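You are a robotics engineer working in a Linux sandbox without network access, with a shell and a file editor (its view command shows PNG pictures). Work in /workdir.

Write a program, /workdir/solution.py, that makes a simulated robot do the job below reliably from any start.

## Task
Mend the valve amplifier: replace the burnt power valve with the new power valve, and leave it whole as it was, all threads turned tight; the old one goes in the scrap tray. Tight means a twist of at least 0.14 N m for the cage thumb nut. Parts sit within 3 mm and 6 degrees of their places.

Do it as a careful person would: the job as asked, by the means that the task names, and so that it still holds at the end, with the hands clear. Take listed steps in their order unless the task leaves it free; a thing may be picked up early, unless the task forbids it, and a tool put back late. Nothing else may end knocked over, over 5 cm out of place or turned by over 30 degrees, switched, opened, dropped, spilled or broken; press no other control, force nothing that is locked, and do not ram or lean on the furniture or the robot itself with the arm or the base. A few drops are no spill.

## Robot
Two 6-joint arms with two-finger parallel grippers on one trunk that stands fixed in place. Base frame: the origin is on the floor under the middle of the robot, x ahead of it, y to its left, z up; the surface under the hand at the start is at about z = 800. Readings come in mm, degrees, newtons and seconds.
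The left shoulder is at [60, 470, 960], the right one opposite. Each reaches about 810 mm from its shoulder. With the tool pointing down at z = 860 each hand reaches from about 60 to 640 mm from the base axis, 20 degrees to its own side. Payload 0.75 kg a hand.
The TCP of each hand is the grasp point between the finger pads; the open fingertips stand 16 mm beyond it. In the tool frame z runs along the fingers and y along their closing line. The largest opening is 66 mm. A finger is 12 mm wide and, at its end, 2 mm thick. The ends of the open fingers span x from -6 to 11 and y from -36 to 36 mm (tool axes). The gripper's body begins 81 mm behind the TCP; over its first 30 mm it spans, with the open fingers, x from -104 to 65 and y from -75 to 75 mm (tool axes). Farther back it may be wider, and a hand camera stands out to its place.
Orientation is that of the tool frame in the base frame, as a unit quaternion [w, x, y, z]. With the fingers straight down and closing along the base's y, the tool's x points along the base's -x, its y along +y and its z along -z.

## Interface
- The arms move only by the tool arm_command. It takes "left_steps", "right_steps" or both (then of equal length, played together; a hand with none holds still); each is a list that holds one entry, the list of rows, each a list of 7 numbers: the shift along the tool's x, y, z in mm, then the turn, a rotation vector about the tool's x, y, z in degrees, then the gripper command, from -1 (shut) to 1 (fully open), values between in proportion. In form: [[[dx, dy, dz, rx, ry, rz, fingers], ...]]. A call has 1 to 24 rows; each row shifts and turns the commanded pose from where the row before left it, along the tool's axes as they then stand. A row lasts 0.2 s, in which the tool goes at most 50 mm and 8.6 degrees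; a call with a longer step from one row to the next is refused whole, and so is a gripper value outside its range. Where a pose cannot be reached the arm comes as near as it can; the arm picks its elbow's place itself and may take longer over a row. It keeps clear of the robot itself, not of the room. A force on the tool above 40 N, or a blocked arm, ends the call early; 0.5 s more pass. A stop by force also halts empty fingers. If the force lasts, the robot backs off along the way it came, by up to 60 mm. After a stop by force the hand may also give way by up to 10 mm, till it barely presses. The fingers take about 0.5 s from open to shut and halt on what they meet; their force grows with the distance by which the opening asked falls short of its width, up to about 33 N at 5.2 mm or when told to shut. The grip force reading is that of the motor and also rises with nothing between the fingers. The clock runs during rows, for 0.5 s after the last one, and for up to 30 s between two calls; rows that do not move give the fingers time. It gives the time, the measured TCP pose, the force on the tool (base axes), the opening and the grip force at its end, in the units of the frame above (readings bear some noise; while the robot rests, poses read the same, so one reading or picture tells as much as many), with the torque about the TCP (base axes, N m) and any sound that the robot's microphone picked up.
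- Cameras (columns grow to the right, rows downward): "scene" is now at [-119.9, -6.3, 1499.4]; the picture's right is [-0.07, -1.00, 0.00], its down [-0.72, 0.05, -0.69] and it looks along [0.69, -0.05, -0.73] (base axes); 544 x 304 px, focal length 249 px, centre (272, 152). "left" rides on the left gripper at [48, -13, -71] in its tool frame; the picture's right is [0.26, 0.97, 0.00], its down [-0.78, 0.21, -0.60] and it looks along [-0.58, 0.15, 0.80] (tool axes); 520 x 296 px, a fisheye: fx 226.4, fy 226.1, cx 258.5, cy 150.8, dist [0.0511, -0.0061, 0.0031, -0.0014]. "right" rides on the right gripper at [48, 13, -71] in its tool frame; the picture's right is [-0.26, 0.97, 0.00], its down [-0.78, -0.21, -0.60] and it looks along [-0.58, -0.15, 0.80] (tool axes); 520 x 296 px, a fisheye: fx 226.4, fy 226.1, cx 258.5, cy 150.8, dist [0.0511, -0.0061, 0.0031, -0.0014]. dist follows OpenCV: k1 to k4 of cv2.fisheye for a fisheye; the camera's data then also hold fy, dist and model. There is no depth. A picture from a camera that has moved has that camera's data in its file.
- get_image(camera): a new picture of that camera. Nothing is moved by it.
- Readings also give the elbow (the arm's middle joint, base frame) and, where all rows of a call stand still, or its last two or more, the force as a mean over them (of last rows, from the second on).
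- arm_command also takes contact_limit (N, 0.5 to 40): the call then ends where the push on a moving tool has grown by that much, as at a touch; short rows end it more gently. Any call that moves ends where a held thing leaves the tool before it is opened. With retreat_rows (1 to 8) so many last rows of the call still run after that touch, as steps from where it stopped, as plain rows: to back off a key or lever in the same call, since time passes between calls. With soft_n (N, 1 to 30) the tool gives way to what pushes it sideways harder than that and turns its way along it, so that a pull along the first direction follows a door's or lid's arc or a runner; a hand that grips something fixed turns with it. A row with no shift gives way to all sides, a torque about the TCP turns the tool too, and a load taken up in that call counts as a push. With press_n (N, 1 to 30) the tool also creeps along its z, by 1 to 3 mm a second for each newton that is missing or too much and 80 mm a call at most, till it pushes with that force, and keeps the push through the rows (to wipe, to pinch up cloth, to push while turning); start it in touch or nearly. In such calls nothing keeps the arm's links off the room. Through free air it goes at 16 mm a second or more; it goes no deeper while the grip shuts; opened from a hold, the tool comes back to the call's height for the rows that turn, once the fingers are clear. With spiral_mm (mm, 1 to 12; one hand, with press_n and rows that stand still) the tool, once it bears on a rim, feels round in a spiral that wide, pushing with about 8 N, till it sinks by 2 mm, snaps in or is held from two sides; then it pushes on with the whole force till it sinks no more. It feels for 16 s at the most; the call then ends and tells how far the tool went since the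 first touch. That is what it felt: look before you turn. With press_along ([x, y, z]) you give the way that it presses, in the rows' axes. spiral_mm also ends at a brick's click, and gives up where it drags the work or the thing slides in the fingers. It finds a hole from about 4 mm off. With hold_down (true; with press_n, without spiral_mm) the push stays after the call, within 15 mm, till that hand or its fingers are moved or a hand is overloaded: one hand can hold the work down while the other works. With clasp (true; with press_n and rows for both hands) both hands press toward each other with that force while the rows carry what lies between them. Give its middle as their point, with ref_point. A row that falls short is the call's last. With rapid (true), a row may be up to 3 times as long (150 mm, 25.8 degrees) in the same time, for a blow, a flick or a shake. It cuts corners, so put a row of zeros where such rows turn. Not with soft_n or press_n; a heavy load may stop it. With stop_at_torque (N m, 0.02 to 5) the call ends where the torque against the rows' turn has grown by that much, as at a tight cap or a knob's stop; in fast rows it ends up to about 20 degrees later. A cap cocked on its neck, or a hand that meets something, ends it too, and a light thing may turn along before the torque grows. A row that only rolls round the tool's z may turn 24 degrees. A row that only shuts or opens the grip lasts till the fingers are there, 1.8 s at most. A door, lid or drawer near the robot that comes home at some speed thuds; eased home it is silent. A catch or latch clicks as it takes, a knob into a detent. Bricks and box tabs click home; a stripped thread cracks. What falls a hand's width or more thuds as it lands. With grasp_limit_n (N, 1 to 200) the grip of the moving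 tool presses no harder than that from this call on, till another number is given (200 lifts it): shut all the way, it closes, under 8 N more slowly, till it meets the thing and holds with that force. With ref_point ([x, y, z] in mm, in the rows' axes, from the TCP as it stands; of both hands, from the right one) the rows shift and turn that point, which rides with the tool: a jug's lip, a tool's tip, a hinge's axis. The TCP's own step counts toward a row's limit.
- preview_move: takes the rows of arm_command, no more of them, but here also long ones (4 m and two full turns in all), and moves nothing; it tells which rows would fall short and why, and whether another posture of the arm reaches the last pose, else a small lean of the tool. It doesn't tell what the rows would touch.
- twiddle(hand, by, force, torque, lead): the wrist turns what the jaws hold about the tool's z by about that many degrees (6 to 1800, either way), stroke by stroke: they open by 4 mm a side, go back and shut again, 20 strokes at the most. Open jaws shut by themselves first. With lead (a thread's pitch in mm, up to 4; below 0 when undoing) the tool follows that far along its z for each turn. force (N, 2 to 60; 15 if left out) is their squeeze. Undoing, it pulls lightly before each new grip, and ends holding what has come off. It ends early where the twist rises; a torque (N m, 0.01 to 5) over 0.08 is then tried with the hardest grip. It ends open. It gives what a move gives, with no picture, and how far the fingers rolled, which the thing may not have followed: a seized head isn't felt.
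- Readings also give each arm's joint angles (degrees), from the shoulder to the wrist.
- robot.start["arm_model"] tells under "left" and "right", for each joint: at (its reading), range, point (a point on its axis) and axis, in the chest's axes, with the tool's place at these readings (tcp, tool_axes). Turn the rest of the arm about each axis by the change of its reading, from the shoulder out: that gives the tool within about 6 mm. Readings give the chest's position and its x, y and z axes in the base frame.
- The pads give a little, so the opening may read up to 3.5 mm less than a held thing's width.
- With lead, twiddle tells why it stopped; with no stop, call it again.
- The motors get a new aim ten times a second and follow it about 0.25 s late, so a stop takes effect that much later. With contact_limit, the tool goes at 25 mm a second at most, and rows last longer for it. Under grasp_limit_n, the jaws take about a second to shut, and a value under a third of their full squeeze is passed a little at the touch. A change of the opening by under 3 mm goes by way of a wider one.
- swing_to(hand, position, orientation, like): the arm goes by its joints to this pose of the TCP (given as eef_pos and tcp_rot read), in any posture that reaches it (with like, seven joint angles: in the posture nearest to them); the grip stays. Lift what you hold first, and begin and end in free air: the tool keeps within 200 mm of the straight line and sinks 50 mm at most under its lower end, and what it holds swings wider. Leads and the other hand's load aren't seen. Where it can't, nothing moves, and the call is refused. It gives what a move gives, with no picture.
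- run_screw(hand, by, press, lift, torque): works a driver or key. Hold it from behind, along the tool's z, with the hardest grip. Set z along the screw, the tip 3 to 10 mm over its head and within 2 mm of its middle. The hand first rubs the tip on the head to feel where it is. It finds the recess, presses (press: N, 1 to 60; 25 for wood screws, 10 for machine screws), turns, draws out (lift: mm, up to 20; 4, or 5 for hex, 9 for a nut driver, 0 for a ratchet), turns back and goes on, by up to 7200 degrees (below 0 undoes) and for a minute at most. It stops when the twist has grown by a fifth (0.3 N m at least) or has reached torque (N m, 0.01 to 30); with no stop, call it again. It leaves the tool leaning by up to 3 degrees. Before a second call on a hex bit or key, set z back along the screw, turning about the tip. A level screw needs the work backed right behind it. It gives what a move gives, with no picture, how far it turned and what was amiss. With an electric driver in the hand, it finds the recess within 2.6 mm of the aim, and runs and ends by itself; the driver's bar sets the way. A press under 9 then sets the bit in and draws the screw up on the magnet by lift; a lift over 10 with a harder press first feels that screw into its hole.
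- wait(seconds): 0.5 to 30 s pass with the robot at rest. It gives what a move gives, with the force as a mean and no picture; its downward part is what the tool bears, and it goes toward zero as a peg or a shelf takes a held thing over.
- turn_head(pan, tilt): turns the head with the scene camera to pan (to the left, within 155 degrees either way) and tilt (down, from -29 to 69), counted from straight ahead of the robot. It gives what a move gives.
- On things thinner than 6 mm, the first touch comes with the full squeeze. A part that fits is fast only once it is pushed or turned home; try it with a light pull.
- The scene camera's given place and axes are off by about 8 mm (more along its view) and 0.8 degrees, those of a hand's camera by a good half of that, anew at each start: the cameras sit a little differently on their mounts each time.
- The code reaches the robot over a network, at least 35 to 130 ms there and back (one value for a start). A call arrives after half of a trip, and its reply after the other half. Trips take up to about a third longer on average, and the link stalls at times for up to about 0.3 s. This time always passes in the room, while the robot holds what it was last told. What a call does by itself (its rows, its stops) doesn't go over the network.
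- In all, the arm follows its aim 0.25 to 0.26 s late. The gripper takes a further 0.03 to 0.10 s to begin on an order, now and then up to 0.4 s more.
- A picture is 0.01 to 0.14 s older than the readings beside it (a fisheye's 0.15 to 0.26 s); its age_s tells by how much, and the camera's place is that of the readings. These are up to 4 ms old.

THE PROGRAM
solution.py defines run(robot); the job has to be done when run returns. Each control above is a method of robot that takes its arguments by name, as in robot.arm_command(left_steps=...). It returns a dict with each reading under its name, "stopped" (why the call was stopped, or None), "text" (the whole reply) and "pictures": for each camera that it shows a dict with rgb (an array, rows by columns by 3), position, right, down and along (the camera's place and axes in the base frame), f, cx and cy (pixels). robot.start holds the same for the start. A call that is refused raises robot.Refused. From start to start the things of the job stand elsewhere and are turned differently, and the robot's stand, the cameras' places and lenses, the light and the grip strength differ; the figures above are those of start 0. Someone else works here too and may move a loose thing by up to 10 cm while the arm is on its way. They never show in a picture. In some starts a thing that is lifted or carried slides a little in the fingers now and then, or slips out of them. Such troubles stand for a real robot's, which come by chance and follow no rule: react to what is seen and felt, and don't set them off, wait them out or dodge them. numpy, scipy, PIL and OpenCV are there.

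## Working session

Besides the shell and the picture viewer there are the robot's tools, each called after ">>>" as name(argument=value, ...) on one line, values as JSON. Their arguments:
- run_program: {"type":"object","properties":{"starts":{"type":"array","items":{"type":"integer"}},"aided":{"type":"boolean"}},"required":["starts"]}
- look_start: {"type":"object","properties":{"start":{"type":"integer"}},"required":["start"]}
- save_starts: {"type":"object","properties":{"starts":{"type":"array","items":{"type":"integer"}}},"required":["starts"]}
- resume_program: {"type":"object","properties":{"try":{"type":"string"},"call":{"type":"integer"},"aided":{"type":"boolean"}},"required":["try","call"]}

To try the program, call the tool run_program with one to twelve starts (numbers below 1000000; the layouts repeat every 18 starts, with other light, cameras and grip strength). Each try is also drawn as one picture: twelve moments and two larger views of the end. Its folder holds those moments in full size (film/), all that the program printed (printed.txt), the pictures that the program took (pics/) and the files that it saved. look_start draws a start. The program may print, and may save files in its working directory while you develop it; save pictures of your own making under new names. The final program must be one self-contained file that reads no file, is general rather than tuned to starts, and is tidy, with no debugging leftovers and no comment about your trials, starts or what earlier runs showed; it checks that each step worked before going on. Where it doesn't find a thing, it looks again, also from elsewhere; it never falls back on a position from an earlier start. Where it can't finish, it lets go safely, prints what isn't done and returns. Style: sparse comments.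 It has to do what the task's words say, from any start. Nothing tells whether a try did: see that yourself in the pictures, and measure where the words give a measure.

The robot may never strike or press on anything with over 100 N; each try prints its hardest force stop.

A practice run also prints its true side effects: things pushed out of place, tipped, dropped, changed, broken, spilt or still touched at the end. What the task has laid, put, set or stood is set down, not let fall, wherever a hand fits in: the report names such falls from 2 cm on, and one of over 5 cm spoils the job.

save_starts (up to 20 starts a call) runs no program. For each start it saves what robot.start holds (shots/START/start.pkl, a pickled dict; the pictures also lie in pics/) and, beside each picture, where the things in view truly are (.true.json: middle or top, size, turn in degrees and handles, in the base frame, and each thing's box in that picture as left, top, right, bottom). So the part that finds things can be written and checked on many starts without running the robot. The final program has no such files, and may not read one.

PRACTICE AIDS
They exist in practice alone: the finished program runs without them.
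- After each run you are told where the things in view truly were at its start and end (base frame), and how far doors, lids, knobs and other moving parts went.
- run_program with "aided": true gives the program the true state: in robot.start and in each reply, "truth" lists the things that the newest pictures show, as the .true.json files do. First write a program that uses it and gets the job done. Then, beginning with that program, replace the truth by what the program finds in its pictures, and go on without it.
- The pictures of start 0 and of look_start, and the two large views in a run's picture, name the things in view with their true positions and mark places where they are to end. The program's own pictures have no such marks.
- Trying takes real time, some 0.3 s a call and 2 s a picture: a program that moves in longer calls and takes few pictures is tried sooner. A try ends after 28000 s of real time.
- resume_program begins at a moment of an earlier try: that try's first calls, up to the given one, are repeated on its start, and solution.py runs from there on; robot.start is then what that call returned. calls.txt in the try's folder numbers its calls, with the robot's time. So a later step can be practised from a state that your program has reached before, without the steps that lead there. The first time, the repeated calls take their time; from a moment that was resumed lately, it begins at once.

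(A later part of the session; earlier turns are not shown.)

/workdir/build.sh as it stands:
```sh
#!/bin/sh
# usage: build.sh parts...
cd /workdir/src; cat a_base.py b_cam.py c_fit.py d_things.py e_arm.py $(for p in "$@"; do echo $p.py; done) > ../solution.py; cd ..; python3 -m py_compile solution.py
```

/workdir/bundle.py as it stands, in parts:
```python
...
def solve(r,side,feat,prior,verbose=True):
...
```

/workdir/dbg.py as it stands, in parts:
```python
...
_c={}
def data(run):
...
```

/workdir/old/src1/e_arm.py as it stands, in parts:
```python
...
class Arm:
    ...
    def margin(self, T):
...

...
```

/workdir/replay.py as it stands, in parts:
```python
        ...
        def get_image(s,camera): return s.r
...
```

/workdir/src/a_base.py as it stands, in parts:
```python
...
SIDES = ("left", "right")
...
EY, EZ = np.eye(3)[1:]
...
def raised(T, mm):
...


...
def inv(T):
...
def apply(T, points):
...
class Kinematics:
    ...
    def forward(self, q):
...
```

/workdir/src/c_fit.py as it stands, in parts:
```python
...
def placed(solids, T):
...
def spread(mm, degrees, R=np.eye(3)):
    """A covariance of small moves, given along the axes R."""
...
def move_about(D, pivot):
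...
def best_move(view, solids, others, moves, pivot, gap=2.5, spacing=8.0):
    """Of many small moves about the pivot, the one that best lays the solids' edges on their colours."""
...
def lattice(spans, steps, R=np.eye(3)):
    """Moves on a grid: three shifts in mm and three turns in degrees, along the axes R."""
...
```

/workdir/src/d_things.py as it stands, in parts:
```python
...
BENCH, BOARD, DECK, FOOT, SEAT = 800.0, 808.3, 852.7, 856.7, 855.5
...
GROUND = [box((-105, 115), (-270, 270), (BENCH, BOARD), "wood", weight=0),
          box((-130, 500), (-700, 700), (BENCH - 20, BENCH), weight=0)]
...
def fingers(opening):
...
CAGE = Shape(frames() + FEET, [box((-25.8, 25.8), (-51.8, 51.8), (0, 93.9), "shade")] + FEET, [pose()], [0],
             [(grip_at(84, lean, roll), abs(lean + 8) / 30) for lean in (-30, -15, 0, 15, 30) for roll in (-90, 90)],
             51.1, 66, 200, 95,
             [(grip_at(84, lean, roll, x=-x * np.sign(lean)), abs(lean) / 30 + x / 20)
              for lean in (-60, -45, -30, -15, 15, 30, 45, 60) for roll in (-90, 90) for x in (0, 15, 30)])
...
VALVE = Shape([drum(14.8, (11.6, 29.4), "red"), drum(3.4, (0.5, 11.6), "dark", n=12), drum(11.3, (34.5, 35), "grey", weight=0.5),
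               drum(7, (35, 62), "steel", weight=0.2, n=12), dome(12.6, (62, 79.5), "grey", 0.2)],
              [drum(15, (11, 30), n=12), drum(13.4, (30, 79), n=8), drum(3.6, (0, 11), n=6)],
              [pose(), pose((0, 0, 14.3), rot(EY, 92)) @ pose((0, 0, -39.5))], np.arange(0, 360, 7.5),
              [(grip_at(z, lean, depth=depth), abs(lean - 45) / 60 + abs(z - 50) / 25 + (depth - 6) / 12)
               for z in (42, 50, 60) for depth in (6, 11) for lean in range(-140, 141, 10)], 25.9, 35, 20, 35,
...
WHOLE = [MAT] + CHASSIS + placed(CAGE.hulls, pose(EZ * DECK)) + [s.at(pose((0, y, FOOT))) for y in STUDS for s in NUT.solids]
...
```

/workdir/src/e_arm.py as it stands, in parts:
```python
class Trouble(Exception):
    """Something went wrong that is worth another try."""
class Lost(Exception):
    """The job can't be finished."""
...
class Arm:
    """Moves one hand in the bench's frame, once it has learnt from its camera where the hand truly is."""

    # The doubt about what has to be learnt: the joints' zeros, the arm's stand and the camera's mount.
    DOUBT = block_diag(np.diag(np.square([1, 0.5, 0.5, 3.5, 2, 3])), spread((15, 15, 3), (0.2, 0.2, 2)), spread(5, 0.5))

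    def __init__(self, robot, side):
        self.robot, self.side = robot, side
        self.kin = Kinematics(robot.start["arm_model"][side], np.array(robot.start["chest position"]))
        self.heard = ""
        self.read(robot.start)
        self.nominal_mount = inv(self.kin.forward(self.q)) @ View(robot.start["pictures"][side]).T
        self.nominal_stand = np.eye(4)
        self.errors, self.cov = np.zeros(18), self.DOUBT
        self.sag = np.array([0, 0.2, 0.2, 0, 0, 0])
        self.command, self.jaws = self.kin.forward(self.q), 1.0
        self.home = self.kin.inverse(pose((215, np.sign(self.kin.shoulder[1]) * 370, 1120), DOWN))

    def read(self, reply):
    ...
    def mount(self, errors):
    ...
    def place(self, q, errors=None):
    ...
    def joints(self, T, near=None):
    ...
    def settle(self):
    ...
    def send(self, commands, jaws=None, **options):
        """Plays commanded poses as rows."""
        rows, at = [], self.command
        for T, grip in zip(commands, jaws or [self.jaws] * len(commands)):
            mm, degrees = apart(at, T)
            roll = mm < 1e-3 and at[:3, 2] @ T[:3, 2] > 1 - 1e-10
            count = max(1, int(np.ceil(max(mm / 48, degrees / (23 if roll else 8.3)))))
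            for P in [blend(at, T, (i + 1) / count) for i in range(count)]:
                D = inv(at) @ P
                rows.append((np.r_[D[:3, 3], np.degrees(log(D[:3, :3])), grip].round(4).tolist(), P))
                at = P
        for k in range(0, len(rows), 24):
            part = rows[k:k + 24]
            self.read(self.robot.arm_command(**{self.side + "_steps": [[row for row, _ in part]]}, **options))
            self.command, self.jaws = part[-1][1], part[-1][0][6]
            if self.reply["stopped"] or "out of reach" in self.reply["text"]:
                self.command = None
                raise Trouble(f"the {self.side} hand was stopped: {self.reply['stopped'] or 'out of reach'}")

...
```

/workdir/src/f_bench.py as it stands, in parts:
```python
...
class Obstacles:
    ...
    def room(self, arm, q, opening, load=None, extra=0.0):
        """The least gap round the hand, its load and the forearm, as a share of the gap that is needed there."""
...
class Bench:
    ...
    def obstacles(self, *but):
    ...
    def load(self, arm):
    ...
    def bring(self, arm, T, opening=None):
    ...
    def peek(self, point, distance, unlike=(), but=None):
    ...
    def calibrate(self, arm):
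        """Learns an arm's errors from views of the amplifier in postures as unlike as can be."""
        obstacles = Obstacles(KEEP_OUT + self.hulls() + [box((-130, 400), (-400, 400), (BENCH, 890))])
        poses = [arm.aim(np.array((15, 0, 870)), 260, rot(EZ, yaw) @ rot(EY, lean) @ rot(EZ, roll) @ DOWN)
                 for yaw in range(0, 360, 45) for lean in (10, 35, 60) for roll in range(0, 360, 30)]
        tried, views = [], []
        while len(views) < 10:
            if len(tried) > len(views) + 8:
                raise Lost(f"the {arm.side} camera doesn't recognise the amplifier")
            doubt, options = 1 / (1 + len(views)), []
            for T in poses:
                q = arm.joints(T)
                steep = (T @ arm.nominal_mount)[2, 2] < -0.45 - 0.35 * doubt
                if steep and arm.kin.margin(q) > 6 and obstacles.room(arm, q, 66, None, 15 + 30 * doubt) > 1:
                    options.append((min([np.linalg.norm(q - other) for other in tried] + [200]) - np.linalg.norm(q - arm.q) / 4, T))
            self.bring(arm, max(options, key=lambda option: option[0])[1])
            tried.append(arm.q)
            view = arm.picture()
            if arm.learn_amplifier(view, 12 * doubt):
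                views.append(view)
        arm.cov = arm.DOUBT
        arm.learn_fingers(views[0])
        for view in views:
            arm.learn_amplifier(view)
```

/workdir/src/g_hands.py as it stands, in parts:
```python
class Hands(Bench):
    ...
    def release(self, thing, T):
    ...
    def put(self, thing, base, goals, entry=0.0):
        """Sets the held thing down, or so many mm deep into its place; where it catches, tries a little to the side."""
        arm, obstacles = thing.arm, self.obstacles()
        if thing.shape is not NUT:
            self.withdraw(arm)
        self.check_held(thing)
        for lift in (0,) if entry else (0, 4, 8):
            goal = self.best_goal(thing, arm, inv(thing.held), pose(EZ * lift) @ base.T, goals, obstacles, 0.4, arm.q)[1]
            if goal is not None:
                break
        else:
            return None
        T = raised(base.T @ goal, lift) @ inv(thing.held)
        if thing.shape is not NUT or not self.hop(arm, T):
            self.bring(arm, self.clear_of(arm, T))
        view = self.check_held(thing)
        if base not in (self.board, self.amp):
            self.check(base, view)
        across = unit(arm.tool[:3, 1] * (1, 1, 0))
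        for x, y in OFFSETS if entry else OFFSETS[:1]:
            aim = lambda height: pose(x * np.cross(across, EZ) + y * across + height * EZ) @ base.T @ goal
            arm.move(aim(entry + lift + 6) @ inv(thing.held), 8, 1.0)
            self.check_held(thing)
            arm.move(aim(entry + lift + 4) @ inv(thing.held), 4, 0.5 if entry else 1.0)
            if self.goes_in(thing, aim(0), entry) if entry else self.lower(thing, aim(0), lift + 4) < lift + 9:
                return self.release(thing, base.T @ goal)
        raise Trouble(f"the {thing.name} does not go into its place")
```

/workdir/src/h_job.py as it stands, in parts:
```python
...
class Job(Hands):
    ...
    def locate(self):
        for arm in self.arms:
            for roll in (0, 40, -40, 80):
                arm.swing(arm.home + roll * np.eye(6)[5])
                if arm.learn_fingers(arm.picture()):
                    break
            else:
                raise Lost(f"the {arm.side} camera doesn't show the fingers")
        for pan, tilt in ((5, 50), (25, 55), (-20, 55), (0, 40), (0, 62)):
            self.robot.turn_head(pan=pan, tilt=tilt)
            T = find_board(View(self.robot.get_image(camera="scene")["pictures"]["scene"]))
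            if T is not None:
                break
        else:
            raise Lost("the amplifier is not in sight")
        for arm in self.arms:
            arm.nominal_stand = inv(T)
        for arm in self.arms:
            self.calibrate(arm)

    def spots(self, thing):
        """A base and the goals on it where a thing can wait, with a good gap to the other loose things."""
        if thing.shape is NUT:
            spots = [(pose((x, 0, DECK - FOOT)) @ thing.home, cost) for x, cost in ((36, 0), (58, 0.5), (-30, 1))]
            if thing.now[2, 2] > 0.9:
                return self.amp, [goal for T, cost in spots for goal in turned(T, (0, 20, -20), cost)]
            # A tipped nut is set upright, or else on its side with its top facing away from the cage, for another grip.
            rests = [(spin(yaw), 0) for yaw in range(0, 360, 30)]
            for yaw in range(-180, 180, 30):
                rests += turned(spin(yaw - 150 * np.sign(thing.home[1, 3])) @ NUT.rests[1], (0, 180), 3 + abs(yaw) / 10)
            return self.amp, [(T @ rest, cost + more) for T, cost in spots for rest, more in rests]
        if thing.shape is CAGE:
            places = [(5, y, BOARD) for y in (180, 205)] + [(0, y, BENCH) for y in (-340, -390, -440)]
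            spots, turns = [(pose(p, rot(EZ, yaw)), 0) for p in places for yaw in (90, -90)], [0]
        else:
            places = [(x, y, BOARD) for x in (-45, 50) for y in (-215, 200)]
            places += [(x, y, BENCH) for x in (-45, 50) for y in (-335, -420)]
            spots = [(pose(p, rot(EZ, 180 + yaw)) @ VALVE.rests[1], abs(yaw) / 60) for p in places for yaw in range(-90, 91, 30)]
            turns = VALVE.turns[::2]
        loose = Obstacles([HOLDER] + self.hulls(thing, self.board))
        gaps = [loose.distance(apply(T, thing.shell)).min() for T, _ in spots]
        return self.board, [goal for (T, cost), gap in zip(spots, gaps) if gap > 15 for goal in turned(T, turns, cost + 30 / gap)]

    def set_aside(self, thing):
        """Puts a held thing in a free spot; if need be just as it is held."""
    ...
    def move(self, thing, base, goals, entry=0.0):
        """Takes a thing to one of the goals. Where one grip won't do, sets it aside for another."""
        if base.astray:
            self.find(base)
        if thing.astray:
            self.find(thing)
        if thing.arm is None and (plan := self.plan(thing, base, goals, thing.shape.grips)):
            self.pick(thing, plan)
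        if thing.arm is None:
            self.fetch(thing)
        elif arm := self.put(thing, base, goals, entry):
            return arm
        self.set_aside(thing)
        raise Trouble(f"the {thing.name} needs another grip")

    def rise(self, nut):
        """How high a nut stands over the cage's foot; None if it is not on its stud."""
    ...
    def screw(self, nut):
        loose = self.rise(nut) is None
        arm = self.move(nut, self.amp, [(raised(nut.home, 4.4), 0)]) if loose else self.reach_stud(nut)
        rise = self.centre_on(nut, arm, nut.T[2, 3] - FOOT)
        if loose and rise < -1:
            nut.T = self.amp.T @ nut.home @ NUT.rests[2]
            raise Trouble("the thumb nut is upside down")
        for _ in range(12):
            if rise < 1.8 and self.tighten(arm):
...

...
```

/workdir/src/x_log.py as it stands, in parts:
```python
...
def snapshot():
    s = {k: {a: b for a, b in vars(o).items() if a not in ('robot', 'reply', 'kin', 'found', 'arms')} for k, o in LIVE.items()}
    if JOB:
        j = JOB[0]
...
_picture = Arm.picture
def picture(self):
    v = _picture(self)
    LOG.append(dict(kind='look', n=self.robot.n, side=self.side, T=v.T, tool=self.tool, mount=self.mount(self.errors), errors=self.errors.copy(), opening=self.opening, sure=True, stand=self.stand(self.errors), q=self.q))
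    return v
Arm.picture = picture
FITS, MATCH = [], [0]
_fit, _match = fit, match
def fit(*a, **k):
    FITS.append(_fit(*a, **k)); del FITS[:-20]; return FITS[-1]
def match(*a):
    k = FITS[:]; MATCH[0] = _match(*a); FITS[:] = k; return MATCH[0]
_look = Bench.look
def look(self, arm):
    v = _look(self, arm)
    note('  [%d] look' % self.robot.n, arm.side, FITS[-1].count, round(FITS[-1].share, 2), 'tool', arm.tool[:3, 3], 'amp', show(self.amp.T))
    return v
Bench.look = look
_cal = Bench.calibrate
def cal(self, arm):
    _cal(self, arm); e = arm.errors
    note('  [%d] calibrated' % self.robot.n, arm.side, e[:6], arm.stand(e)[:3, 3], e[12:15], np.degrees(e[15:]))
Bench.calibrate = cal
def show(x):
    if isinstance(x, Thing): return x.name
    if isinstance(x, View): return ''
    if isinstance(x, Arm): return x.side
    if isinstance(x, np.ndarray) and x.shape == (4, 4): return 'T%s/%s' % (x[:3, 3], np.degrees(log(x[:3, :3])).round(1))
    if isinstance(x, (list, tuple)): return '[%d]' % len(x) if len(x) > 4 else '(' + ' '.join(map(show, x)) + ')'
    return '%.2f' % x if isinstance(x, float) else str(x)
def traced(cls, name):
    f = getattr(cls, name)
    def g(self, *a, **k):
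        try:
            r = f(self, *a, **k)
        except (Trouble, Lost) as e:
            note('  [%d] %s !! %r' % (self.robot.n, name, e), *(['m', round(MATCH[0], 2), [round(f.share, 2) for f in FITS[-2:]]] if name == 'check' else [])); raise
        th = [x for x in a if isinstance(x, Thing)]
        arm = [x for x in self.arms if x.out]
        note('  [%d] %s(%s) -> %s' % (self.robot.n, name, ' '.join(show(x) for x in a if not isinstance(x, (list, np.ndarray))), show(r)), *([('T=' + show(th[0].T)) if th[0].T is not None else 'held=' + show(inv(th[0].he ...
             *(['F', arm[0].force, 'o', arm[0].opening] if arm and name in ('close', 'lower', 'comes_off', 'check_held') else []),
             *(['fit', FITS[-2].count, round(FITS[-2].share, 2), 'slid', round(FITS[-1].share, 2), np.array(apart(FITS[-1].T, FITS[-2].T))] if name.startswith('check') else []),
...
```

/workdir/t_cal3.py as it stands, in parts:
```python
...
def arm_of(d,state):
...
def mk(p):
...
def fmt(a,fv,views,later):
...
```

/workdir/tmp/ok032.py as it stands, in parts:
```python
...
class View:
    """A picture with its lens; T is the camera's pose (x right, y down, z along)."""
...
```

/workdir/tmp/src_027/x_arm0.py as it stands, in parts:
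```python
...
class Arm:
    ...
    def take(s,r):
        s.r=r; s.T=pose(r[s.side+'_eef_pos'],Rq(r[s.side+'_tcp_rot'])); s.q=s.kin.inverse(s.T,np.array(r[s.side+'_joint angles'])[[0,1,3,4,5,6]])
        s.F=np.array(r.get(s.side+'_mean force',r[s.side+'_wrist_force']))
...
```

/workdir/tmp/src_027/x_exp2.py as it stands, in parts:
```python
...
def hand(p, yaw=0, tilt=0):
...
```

View /workdir/tmp/a.png

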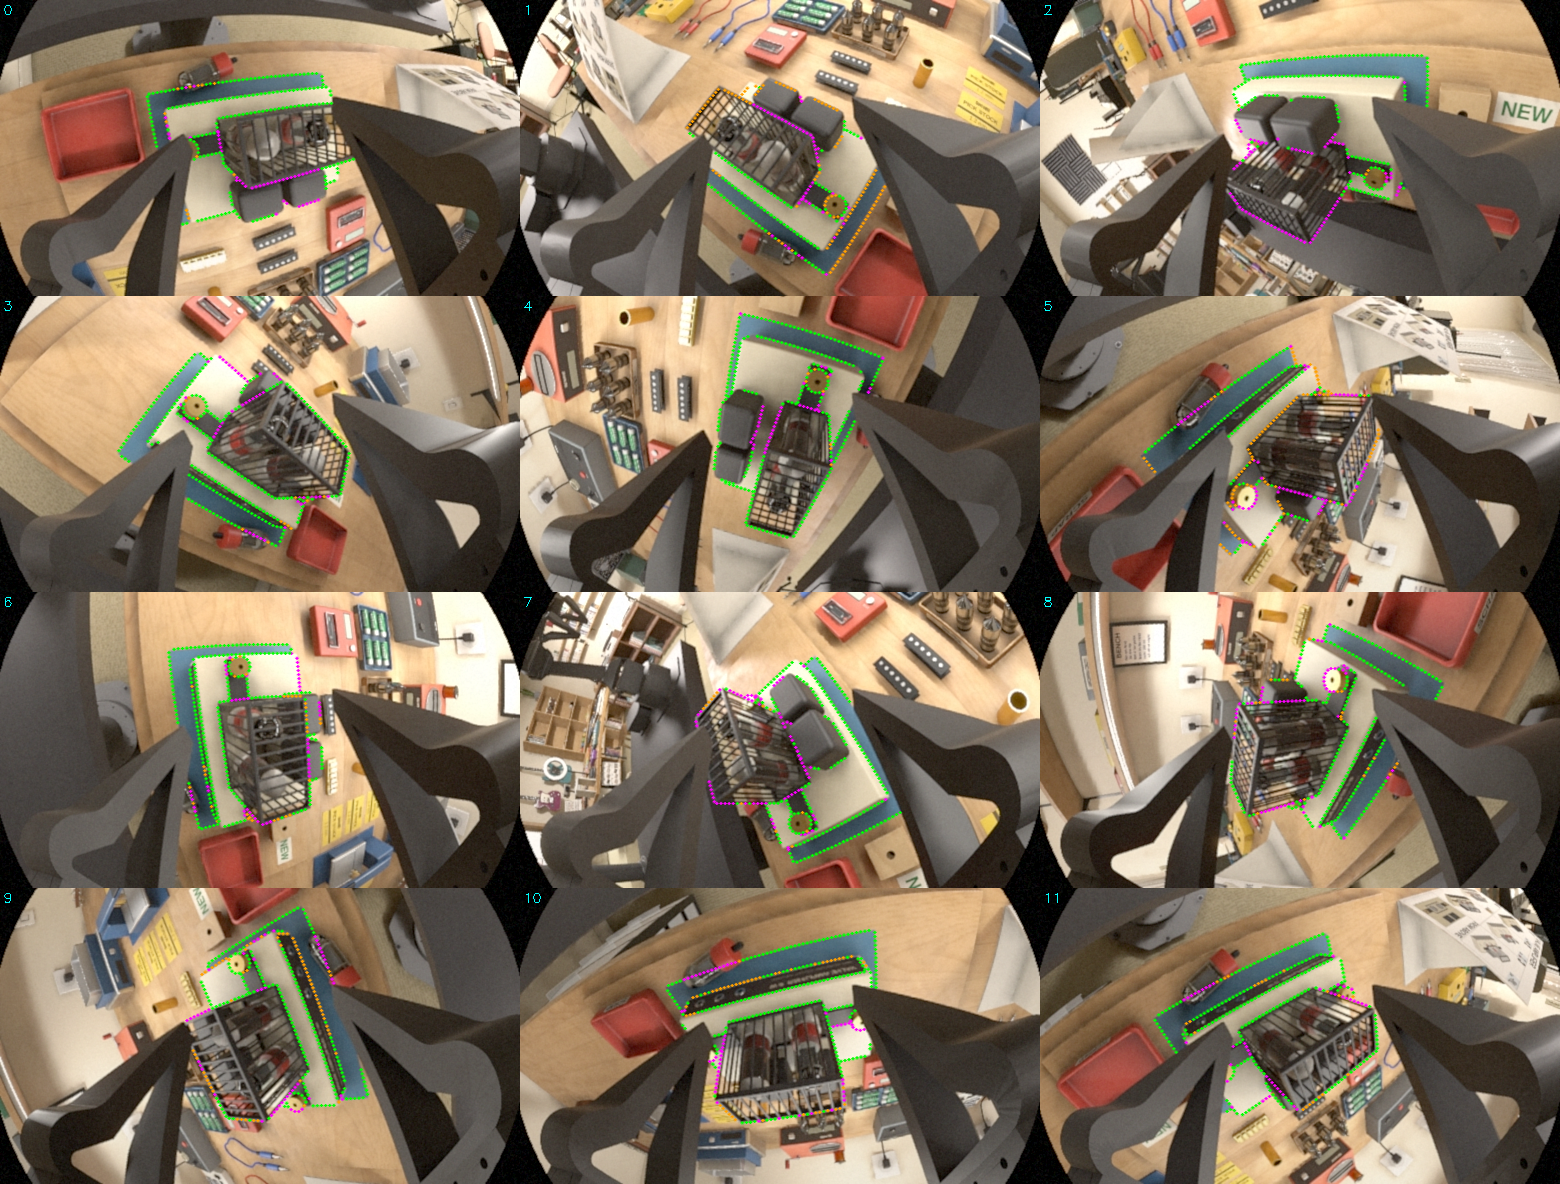

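```bash
cd /workdir; export OMP_NUM_THREADS=1; cat > t_cal5.py <<'E'
from t_cal3 import *
for f in sorted(glob.glob('cal/*')):
    d=pickle.load(open(f,'rb')); a=arm_of(d,'final'); o=[]
    for p,q,_ in d['views']+d['later']:
        v=type('V',(),{})(); axes=np.array([p["right"], p["down"], p["along"]]).T
        C=a.kin.forward(q)@a.nominal_mount
        o.append((p['age_s'],np.linalg.norm(C[:3,3]-p['position'])))
    o=np.array(o)
    if any(s in f for s in ('1616','1217','1502','1331','1445','1141','1407','1464','1483','1521','1540')): print(f[4:-4].ljust(20),len(d['views']),'age %.2f..%.2f'%(o[:,0].min(),o[:,0].max()),'moved',o[:,1].round(1))
E
python t_cal5.py
```

```text
049_start1141_left   10 age 0.20..0.23 moved [0.1 1.2 1.2 1.1 0.8 1.1 1.2 0.1 0.8 1. ]
049_start1141_right  12 age 0.19..0.22 moved [0.5 0.9 0.9 0.6 0.8 0.4 1.  0.8 0.6 0.7 1.1 0.7 0.4 0.3 1.  0.6 0.7 0.8 0.7 0.7 0.6 0.8 0.5]
049_start1217_left   10 age 0.21..0.24 moved [0.3 2.6 2.2 2.  0.3 2.6 2.3 0.8 1.3 0.7]
049_start1217_right  11 age 0.21..0.24 moved [0.3 0.9 0.6 0.6 0.7 0.4 0.4 0.7 1.  0.6 0.6 0.7 0.8 0.8 0.8 0.2 0.1 0.8 0.8 0.8]
055_start1331_left   10 age 0.21..0.24 moved [1.  2.  1.9 1.7 1.1 1.7 1.6 1.  2.1 1.4]
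055_start1331_right  10 age 0.22..0.25 moved [0.7 0.6 0.5 0.5 0.6 0.7 0.4 0.6 0.6 0.4 0.4 0.6 0.6 0.6 0.4 0.6 0.5 0.7 0.5 0.4 0.7]
055_start1407_left   10 age 0.20..0.22 moved [0.4 1.9 1.9 1.3 1.9 0.8 1.5 1.4 1.1 1.1 1.5 1.5 1.5]
055_start1407_right  10 age 0.18..0.21 moved [0.8 0.7 1.  1.  0.6 0.6 0.7 1.3 0.2 0.9 1.1 0.9 1.1 0.6 1.  0.1]
055_start1445_left   10 age 0.22..0.25 moved [0.6 1.7 0.6 1.3 0.5 1.8 1.4 1.2 0.7 0.5]
055_start1445_right  11 age 0.21..0.24 moved [0.7 1.  0.8 0.7 0.4 0.6 0.8 0.5 0.8 0.9 0.4 0.8 0.8 0.4 0.5 0.7 1.1 0.9 0.7 1.  0.7 0.5 0.9 0.8 0.6]
056_start1464_left   10 age 0.22..0.25 moved [0.6 2.3 1.9 1.6 0.6 2.  2.6 1.1 1.7 0.6]
056_start1464_right  10 age 0.22..0.25 moved [0.6 1.2 0.7 0.9 1.1 0.5 1.  0.8 1.2 0.6 1.3 1.2 1.2 1.  1.3 0.9 1.2 1.  0.7 1.1]
056_start1483_left   10 age 0.15..0.19 moved [0.1 1.2 1.6 1.3 1.5 1.4 1.6 1.1 1.5 1.3]
056_start1483_right  10 age 0.20..0.22 moved [0.5 1.4 1.1 1.  0.8 0.9 0.9 1.2 0.4 0.5 0.3 0.2 1.1 1.  0.6 1.4 0.8 0.7 0.9]
056_start1502_left   10 age 0.17..0.20 moved [0.3 1.1 1.3 2.1 1.1 0.5 1.1 0.7 1.6 1.8]
056_start1502_right  11 age 0.20..0.23 moved [0.6 0.9 0.5 0.9 0.7 0.4 0.5 0.9 0.5 1.1 0.6 0.9 0.7 0.9 0.4 0.3 0.5 0.3 0.3 0.7 0.6 0.5 0.5]
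056_start1521_left   10 age 0.22..0.26 moved [0.5 1.5 1.3 1.5 1.  1.7 1.2 1.  0.7 1.1 0.6 1.1 0.9 1.4 1.1]
056_start1521_right  10 age 0.22..0.25 moved [0.6 1.  1.1 0.7 1.8 1.1 1.  1.1 0.8 1.  0.8 1.1 1.5 1.4]
056_start1540_left   10 age 0.22..0.25 moved [0.4 2.5 2.1 2.1 2.4 2.3 1.1 1.6 1.9 2.6]
056_start1540_right  10 age 0.17..0.20 moved [0.1 0.3 0.5 0.5 0.2 0.4 0.3 0.5 0.3 0.6 0.5 0.4 0.2 0.1 0.2 0.3 0.2 0.6 0.4]
056_start1616_left   10 age 0.17..0.20 moved [0.6 1.  1.9 1.3 1.7 1.2 1.9 1.1 1.4 1.4 0.2]
056_start1616_right  13 age 0.21..0.24 moved [0.2 1.1 1.3 1.2 1.4 0.7 0.7 1.1 0.9 0.4 0.3 0.3 0.6 1.3 1.4 1.1 0.4 0.4 0.2 0.4 0.2 0.1 0.6 1.  1.2 0.7]
```

```bash
cd /workdir; export OMP_NUM_THREADS=1; cat > t_set.py <<'E'
from dbg import *
import dbg
for run in ('056_start1616','049_start1217','056_start1502','056_start1464'):
    C=[e for e in data(run)[0]['log'] if e['kind']=='call' and e['name']!='get_image'][:600]; o=[]
    for a,b in zip(C,C[1:]):
        for s in SIDES:
            k=s+'_steps'
            if k in a['kw'] and np.abs(np.array(a['kw'][k][0])[-1,:3]).max()>0.01:
                still=b['name']=='wait' or (b['name']=='arm_command' and (k not in b['kw'] or np.abs(np.array(b['kw'][k][0])[:,:6]).max()<0.01 and b['kw'][k][0][0][6]>-0.99 and b['kw'][k][0][0][6]<a['kw'][k][0][0][6]+0.01))
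                if still: o.append((np.linalg.norm(np.subtract(a['r'][s+'_eef_pos'],b['r'][s+'_eef_pos'])),np.linalg.norm(a['kw'][k][0][-1][:3])))
    print(run,np.array(o).T.round(1)); dbg._c.clear()
E
python t_set.py
```

```text
056_start1616 [[ 0.1  0.2  0.6  1.3  0.1  0.1  1.1  1.9  0.2  0.2]
 [ 5.5  3.6  3.4  9.7  5.   4.7  5.7 24.1 15.7  5.5]]
049_start1217 [[0.4 0.2 0.6 0.1 0.2 0.5 0.1 0.1 0.2]
 [3.7 6.4 6.2 3.8 4.9 3.5 5.1 4.7 7.1]]
056_start1502 [[0.8 0.6 0.1 0.1 0.1 0.1]
 [3.8 5.1 4.5 8.5 5.1 5.5]]
056_start1464 [[ 0.2  0.6  0.1  0.1  0.2  0.2  0.   0.1]
 [ 3.7 12.5  5.   4.9  5.4  5.   5.2 10.7]]
```

```bash
cd /workdir; export OMP_NUM_THREADS=1; cp -r src old/src_056; grep -h 'lower(cage 13' runs/05[56]*/notes.txt runs/049*/notes.txt | grep -v 1502 | sed 's/  */ /g' | awk '{print $5}' | sort -n | awk '{printf "%s ",$1}' | cut -c1-400; echo
python - <<'E'
import re
def sub(f,a,b):
    s=open(f).read(); assert s.count(a)==1,(f,a,s.count(a)); open(f,'w').write(s.replace(a,b))
s=open('src/e_arm.py').read()
i=s.index('    def picture(self):')
s=s[:i]+'''    def picture(self):
        """A picture lags the readings, so the arm first comes to a full rest."""
        self.settle()
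        view = View(self.robot.get_image(camera=self.side)["pictures"][self.side])
        view.q, view.T, view.hand = self.q, self.tool @ self.mount(self.errors), placed(fingers(self.opening), self.tool)
        return view

    def expect(self, view, solids):
        """Poses a view in the frame of the amplifier or of the fingers. Gives its scene, and how each error moves it."""
        camera = lambda errors: self.place(view.q, errors) @ self.mount(errors) if solids is WHOLE else self.mount(errors)
        C = camera(self.errors)
        view.T, view.hand = C, placed(view.hand, C @ inv(view.T))
        J = np.array([move_about(camera(self.errors + step) @ inv(C), C[:3, 3]) for step in 1e-4 * np.eye(18)]).T / 1e-4
        return GROUND + view.hand if solids is WHOLE else [], C[:3, 3], J

    def learn(self, view, solids, moves, least):
        """A Kalman update of the errors, if the view shows the solids."""
        others, eye, J = self.expect(view, solids)
        S = J @ self.cov @ J.T + self.SHAKE
        start = best_move(view, solids, others, lattice(*moves, view.T[:3, :3]), eye, 3.5)[0]
        found = fit([(view, others)], solids, np.eye(4), eye, S, (8, 8, 5, 3, 2.5), start)
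        if found.count < least or found.share < 0.55:
            return False
        K = self.cov @ J.T @ np.linalg.inv(S)
        self.errors = self.errors - K @ move_about(found.T, eye)
        self.cov = self.cov - K @ (S - found.cov) @ K.T
        self.lessons.append((view, solids))
        return True

    def learn_fingers(self):
        """The open fingers show where the camera sits on the hand."""
        return self.learn(self.picture(), fingers(self.opening), ((10.5, 10.5, 15, 0, 0, 0), (1.5, 1.5, 3, 1, 1, 1)), 80)

    def learn_amplifier(self, degrees):
        return self.learn(self.picture(), WHOLE, ((0, 0, 0, degrees, degrees, 0.7 * degrees), (1, 1, 1, 0.9, 0.9, 2)), 120)

    def revise(self):
        """Fits the errors to all the views at once."""
        H, leeway = np.linalg.inv(self.DOUBT), spread(2, 0.5)
        slope = H @ self.errors
        for view, solids in self.lessons:
            others, eye, J = self.expect(view, solids)
            found = fit([(view, others)], solids, np.eye(4), eye, leeway, (6, 3, 2.5))
            if found.share > 0.5:
                seen = np.linalg.inv(found.cov) - np.linalg.inv(leeway)
                gain = J.T @ np.linalg.inv(np.eye(6) + seen @ self.SHAKE)
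                H, slope = H + gain @ seen @ J, slope + gain @ np.linalg.solve(found.cov, move_about(found.T, eye))
        self.errors = self.errors - np.linalg.solve(H, slope)
'''
open('src/e_arm.py','w').write(s)
sub('src/e_arm.py','''spread(5, 0.5))

''','''spread(5, 0.5))
    SHAKE = spread(0.15, 0.04)

''')
sub('src/e_arm.py','self.errors, self.cov = np.zeros(18), self.DOUBT','self.errors, self.cov, self.lessons = np.zeros(18), self.DOUBT, []')
s=open('src/f_bench.py').read()
i=s.index('        tried, views = [], []')
s=s[:i]+'''        tried, count = [], 0
        while count < 10:
            if len(tried) > count + 8:
                raise Lost(f"the {arm.side} camera doesn't recognise the amplifier")
            doubt, options = 1 / (1 + count), []
            for T in poses:
                q = arm.joints(T)
                steep = (T @ arm.nominal_mount)[2, 2] < -0.45 - 0.35 * doubt
                if steep and arm.kin.margin(q) > 6 and obstacles.room(arm, q, 66, None, 15 + 30 * doubt) > 1:
                    options.append((min([np.linalg.norm(q - other) for other in tried] + [200]) - np.linalg.norm(q - arm.q) / 4, T))
            self.bring(arm, max(options, key=lambda option: option[0])[1])
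            tried.append(arm.q)
            count += arm.learn_amplifier(12 * doubt)
        for _ in range(3):
            arm.revise()
'''
open('src/f_bench.py','w').write(s)
sub('src/h_job.py','arm.learn_fingers(arm.picture())','arm.learn_fingers()')
sub('src/g_hands.py','''        if thing.shape is CAGE:
            return left < 2.5''','''        if thing.shape is not VALVE:
            return left < 2.3''')
sub('src/g_hands.py','''                return self.release(thing, base.T @ goal)
        raise Trouble(f"the {thing.name} does not go into its place")
''','''                return self.release(thing, base.T @ goal)
        return None
''')
sub('src/h_job.py','''        self.set_aside(thing)
        raise Trouble(f"the {thing.name} needs another grip")''','''        self.set_aside(thing)
        if entry:
            self.peek(apply(self.amp.T, EZ * DECK), 240)
        raise Trouble(f"the {thing.name} needs another grip")''')
sub('src/h_job.py','[(raised(nut.home, 4.4), 0)])','[(raised(nut.home, 4.4), 0)], 2)')
sub('src/x_log.py',"('robot', 'reply', 'kin', 'found', 'arms')","('robot', 'reply', 'kin', 'found', 'arms', 'lessons')")
E
cat > t_cal6.py <<'E'
from t_cal3 import *
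for p in sys.argv[1:]:
    for f in sorted(glob.glob('cal/*%s*'%p)):
        d=pickle.load(open(f,'rb')); fv=mk(d['fingers']); views=[mk(v) for v in d['views']]; later=[mk(v) for v in d['later']]
        a=arm_of(d,'before'); a.errors=np.zeros(18); a.cov=a.DOUBT; a.lessons=[]
        def pic(v):
            v.T=a.place(v.q)@a.mount(a.errors); v.hand=placed(fingers(v.opening),a.place(v.q)); return v
        a.picture=lambda:pic(fv); ok=[a.learn_fingers()]; c=0
        for v in views:
            a.picture=lambda:pic(v); ok.append(a.learn_amplifier(12/(1+c))); c+=ok[-1]
        o=[fmt(a,mk(d['fingers']),[mk(v) for v in d['views']],later)]
        for _ in range(3): a.revise()
        o.append(fmt(a,fv,views,later))
        print(f[4:-4].ljust(20),''.join('.x'[not k] for k in ok),' | '.join(o),flush=True)
E
time python t_cal6.py 1502 1217 1616
```

```text
-0.59 -0.37 -0.19 -0.16 -0.11 -0.10 -0.09 -0.08 -0.06 -0.06 -0.03 -0.01 0.03 0.03 0.04 0.07 0.09 0.11 0.18 0.18 0.19 0.21 0.25 0.27 0.30 0.30 0.31 0.32 0.35 0.35 0.40 0.41 0.43 0.45 5.49 5.55 5.72 5.79 5.79 5.82 5.86 5.94 5.94 5.97 5.98 6.06 6.13 6.17 6.45 6.48 6.51 6.51 6.65 6.76 7.13 7.55 7.60 7.62 7.71 7.84 7.94 8.03 8.09 8.15 8.29 8.46 8.48 8.56 8.70 8.73 8.75 8.82 8.86 9.21 9.52 10.05 10.07 1

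056_start1502_left   ........... 0.82 0.749 0.56 0.000 | 0.83 0.747 0.54 0.000
056_start1502_right  ............ 0.92 0.730 0.59 0.641 | 0.93 0.731 0.54 0.787
049_start1217_left   ........... 0.76 0.716 0.65 0.000 | 0.76 0.714 0.66 0.000
049_start1217_right  ............ 0.92 0.656 0.27 0.645 | 0.92 0.656 0.31 0.665
056_start1616_left   ........... 0.77 0.778 0.72 1.000 | 0.77 0.778 0.72 0.971
056_start1616_right  ...x..x..x.... 0.95 0.639 0.22 0.536 | 0.94 0.648 0.24 0.576
real	0m25.158s
user	0m22.567s
sys	0m0.412s
```

```bash
cd /workdir; export OMP_NUM_THREADS=1; ls resume.json 2>/dev/null; ./build.sh f_bench g_hands h_job x_log; python -c "import ast;ast.parse(open('solution.py').read())"; python -m pyflakes solution.py 2>/dev/null | head
```

```text
(no output)
```

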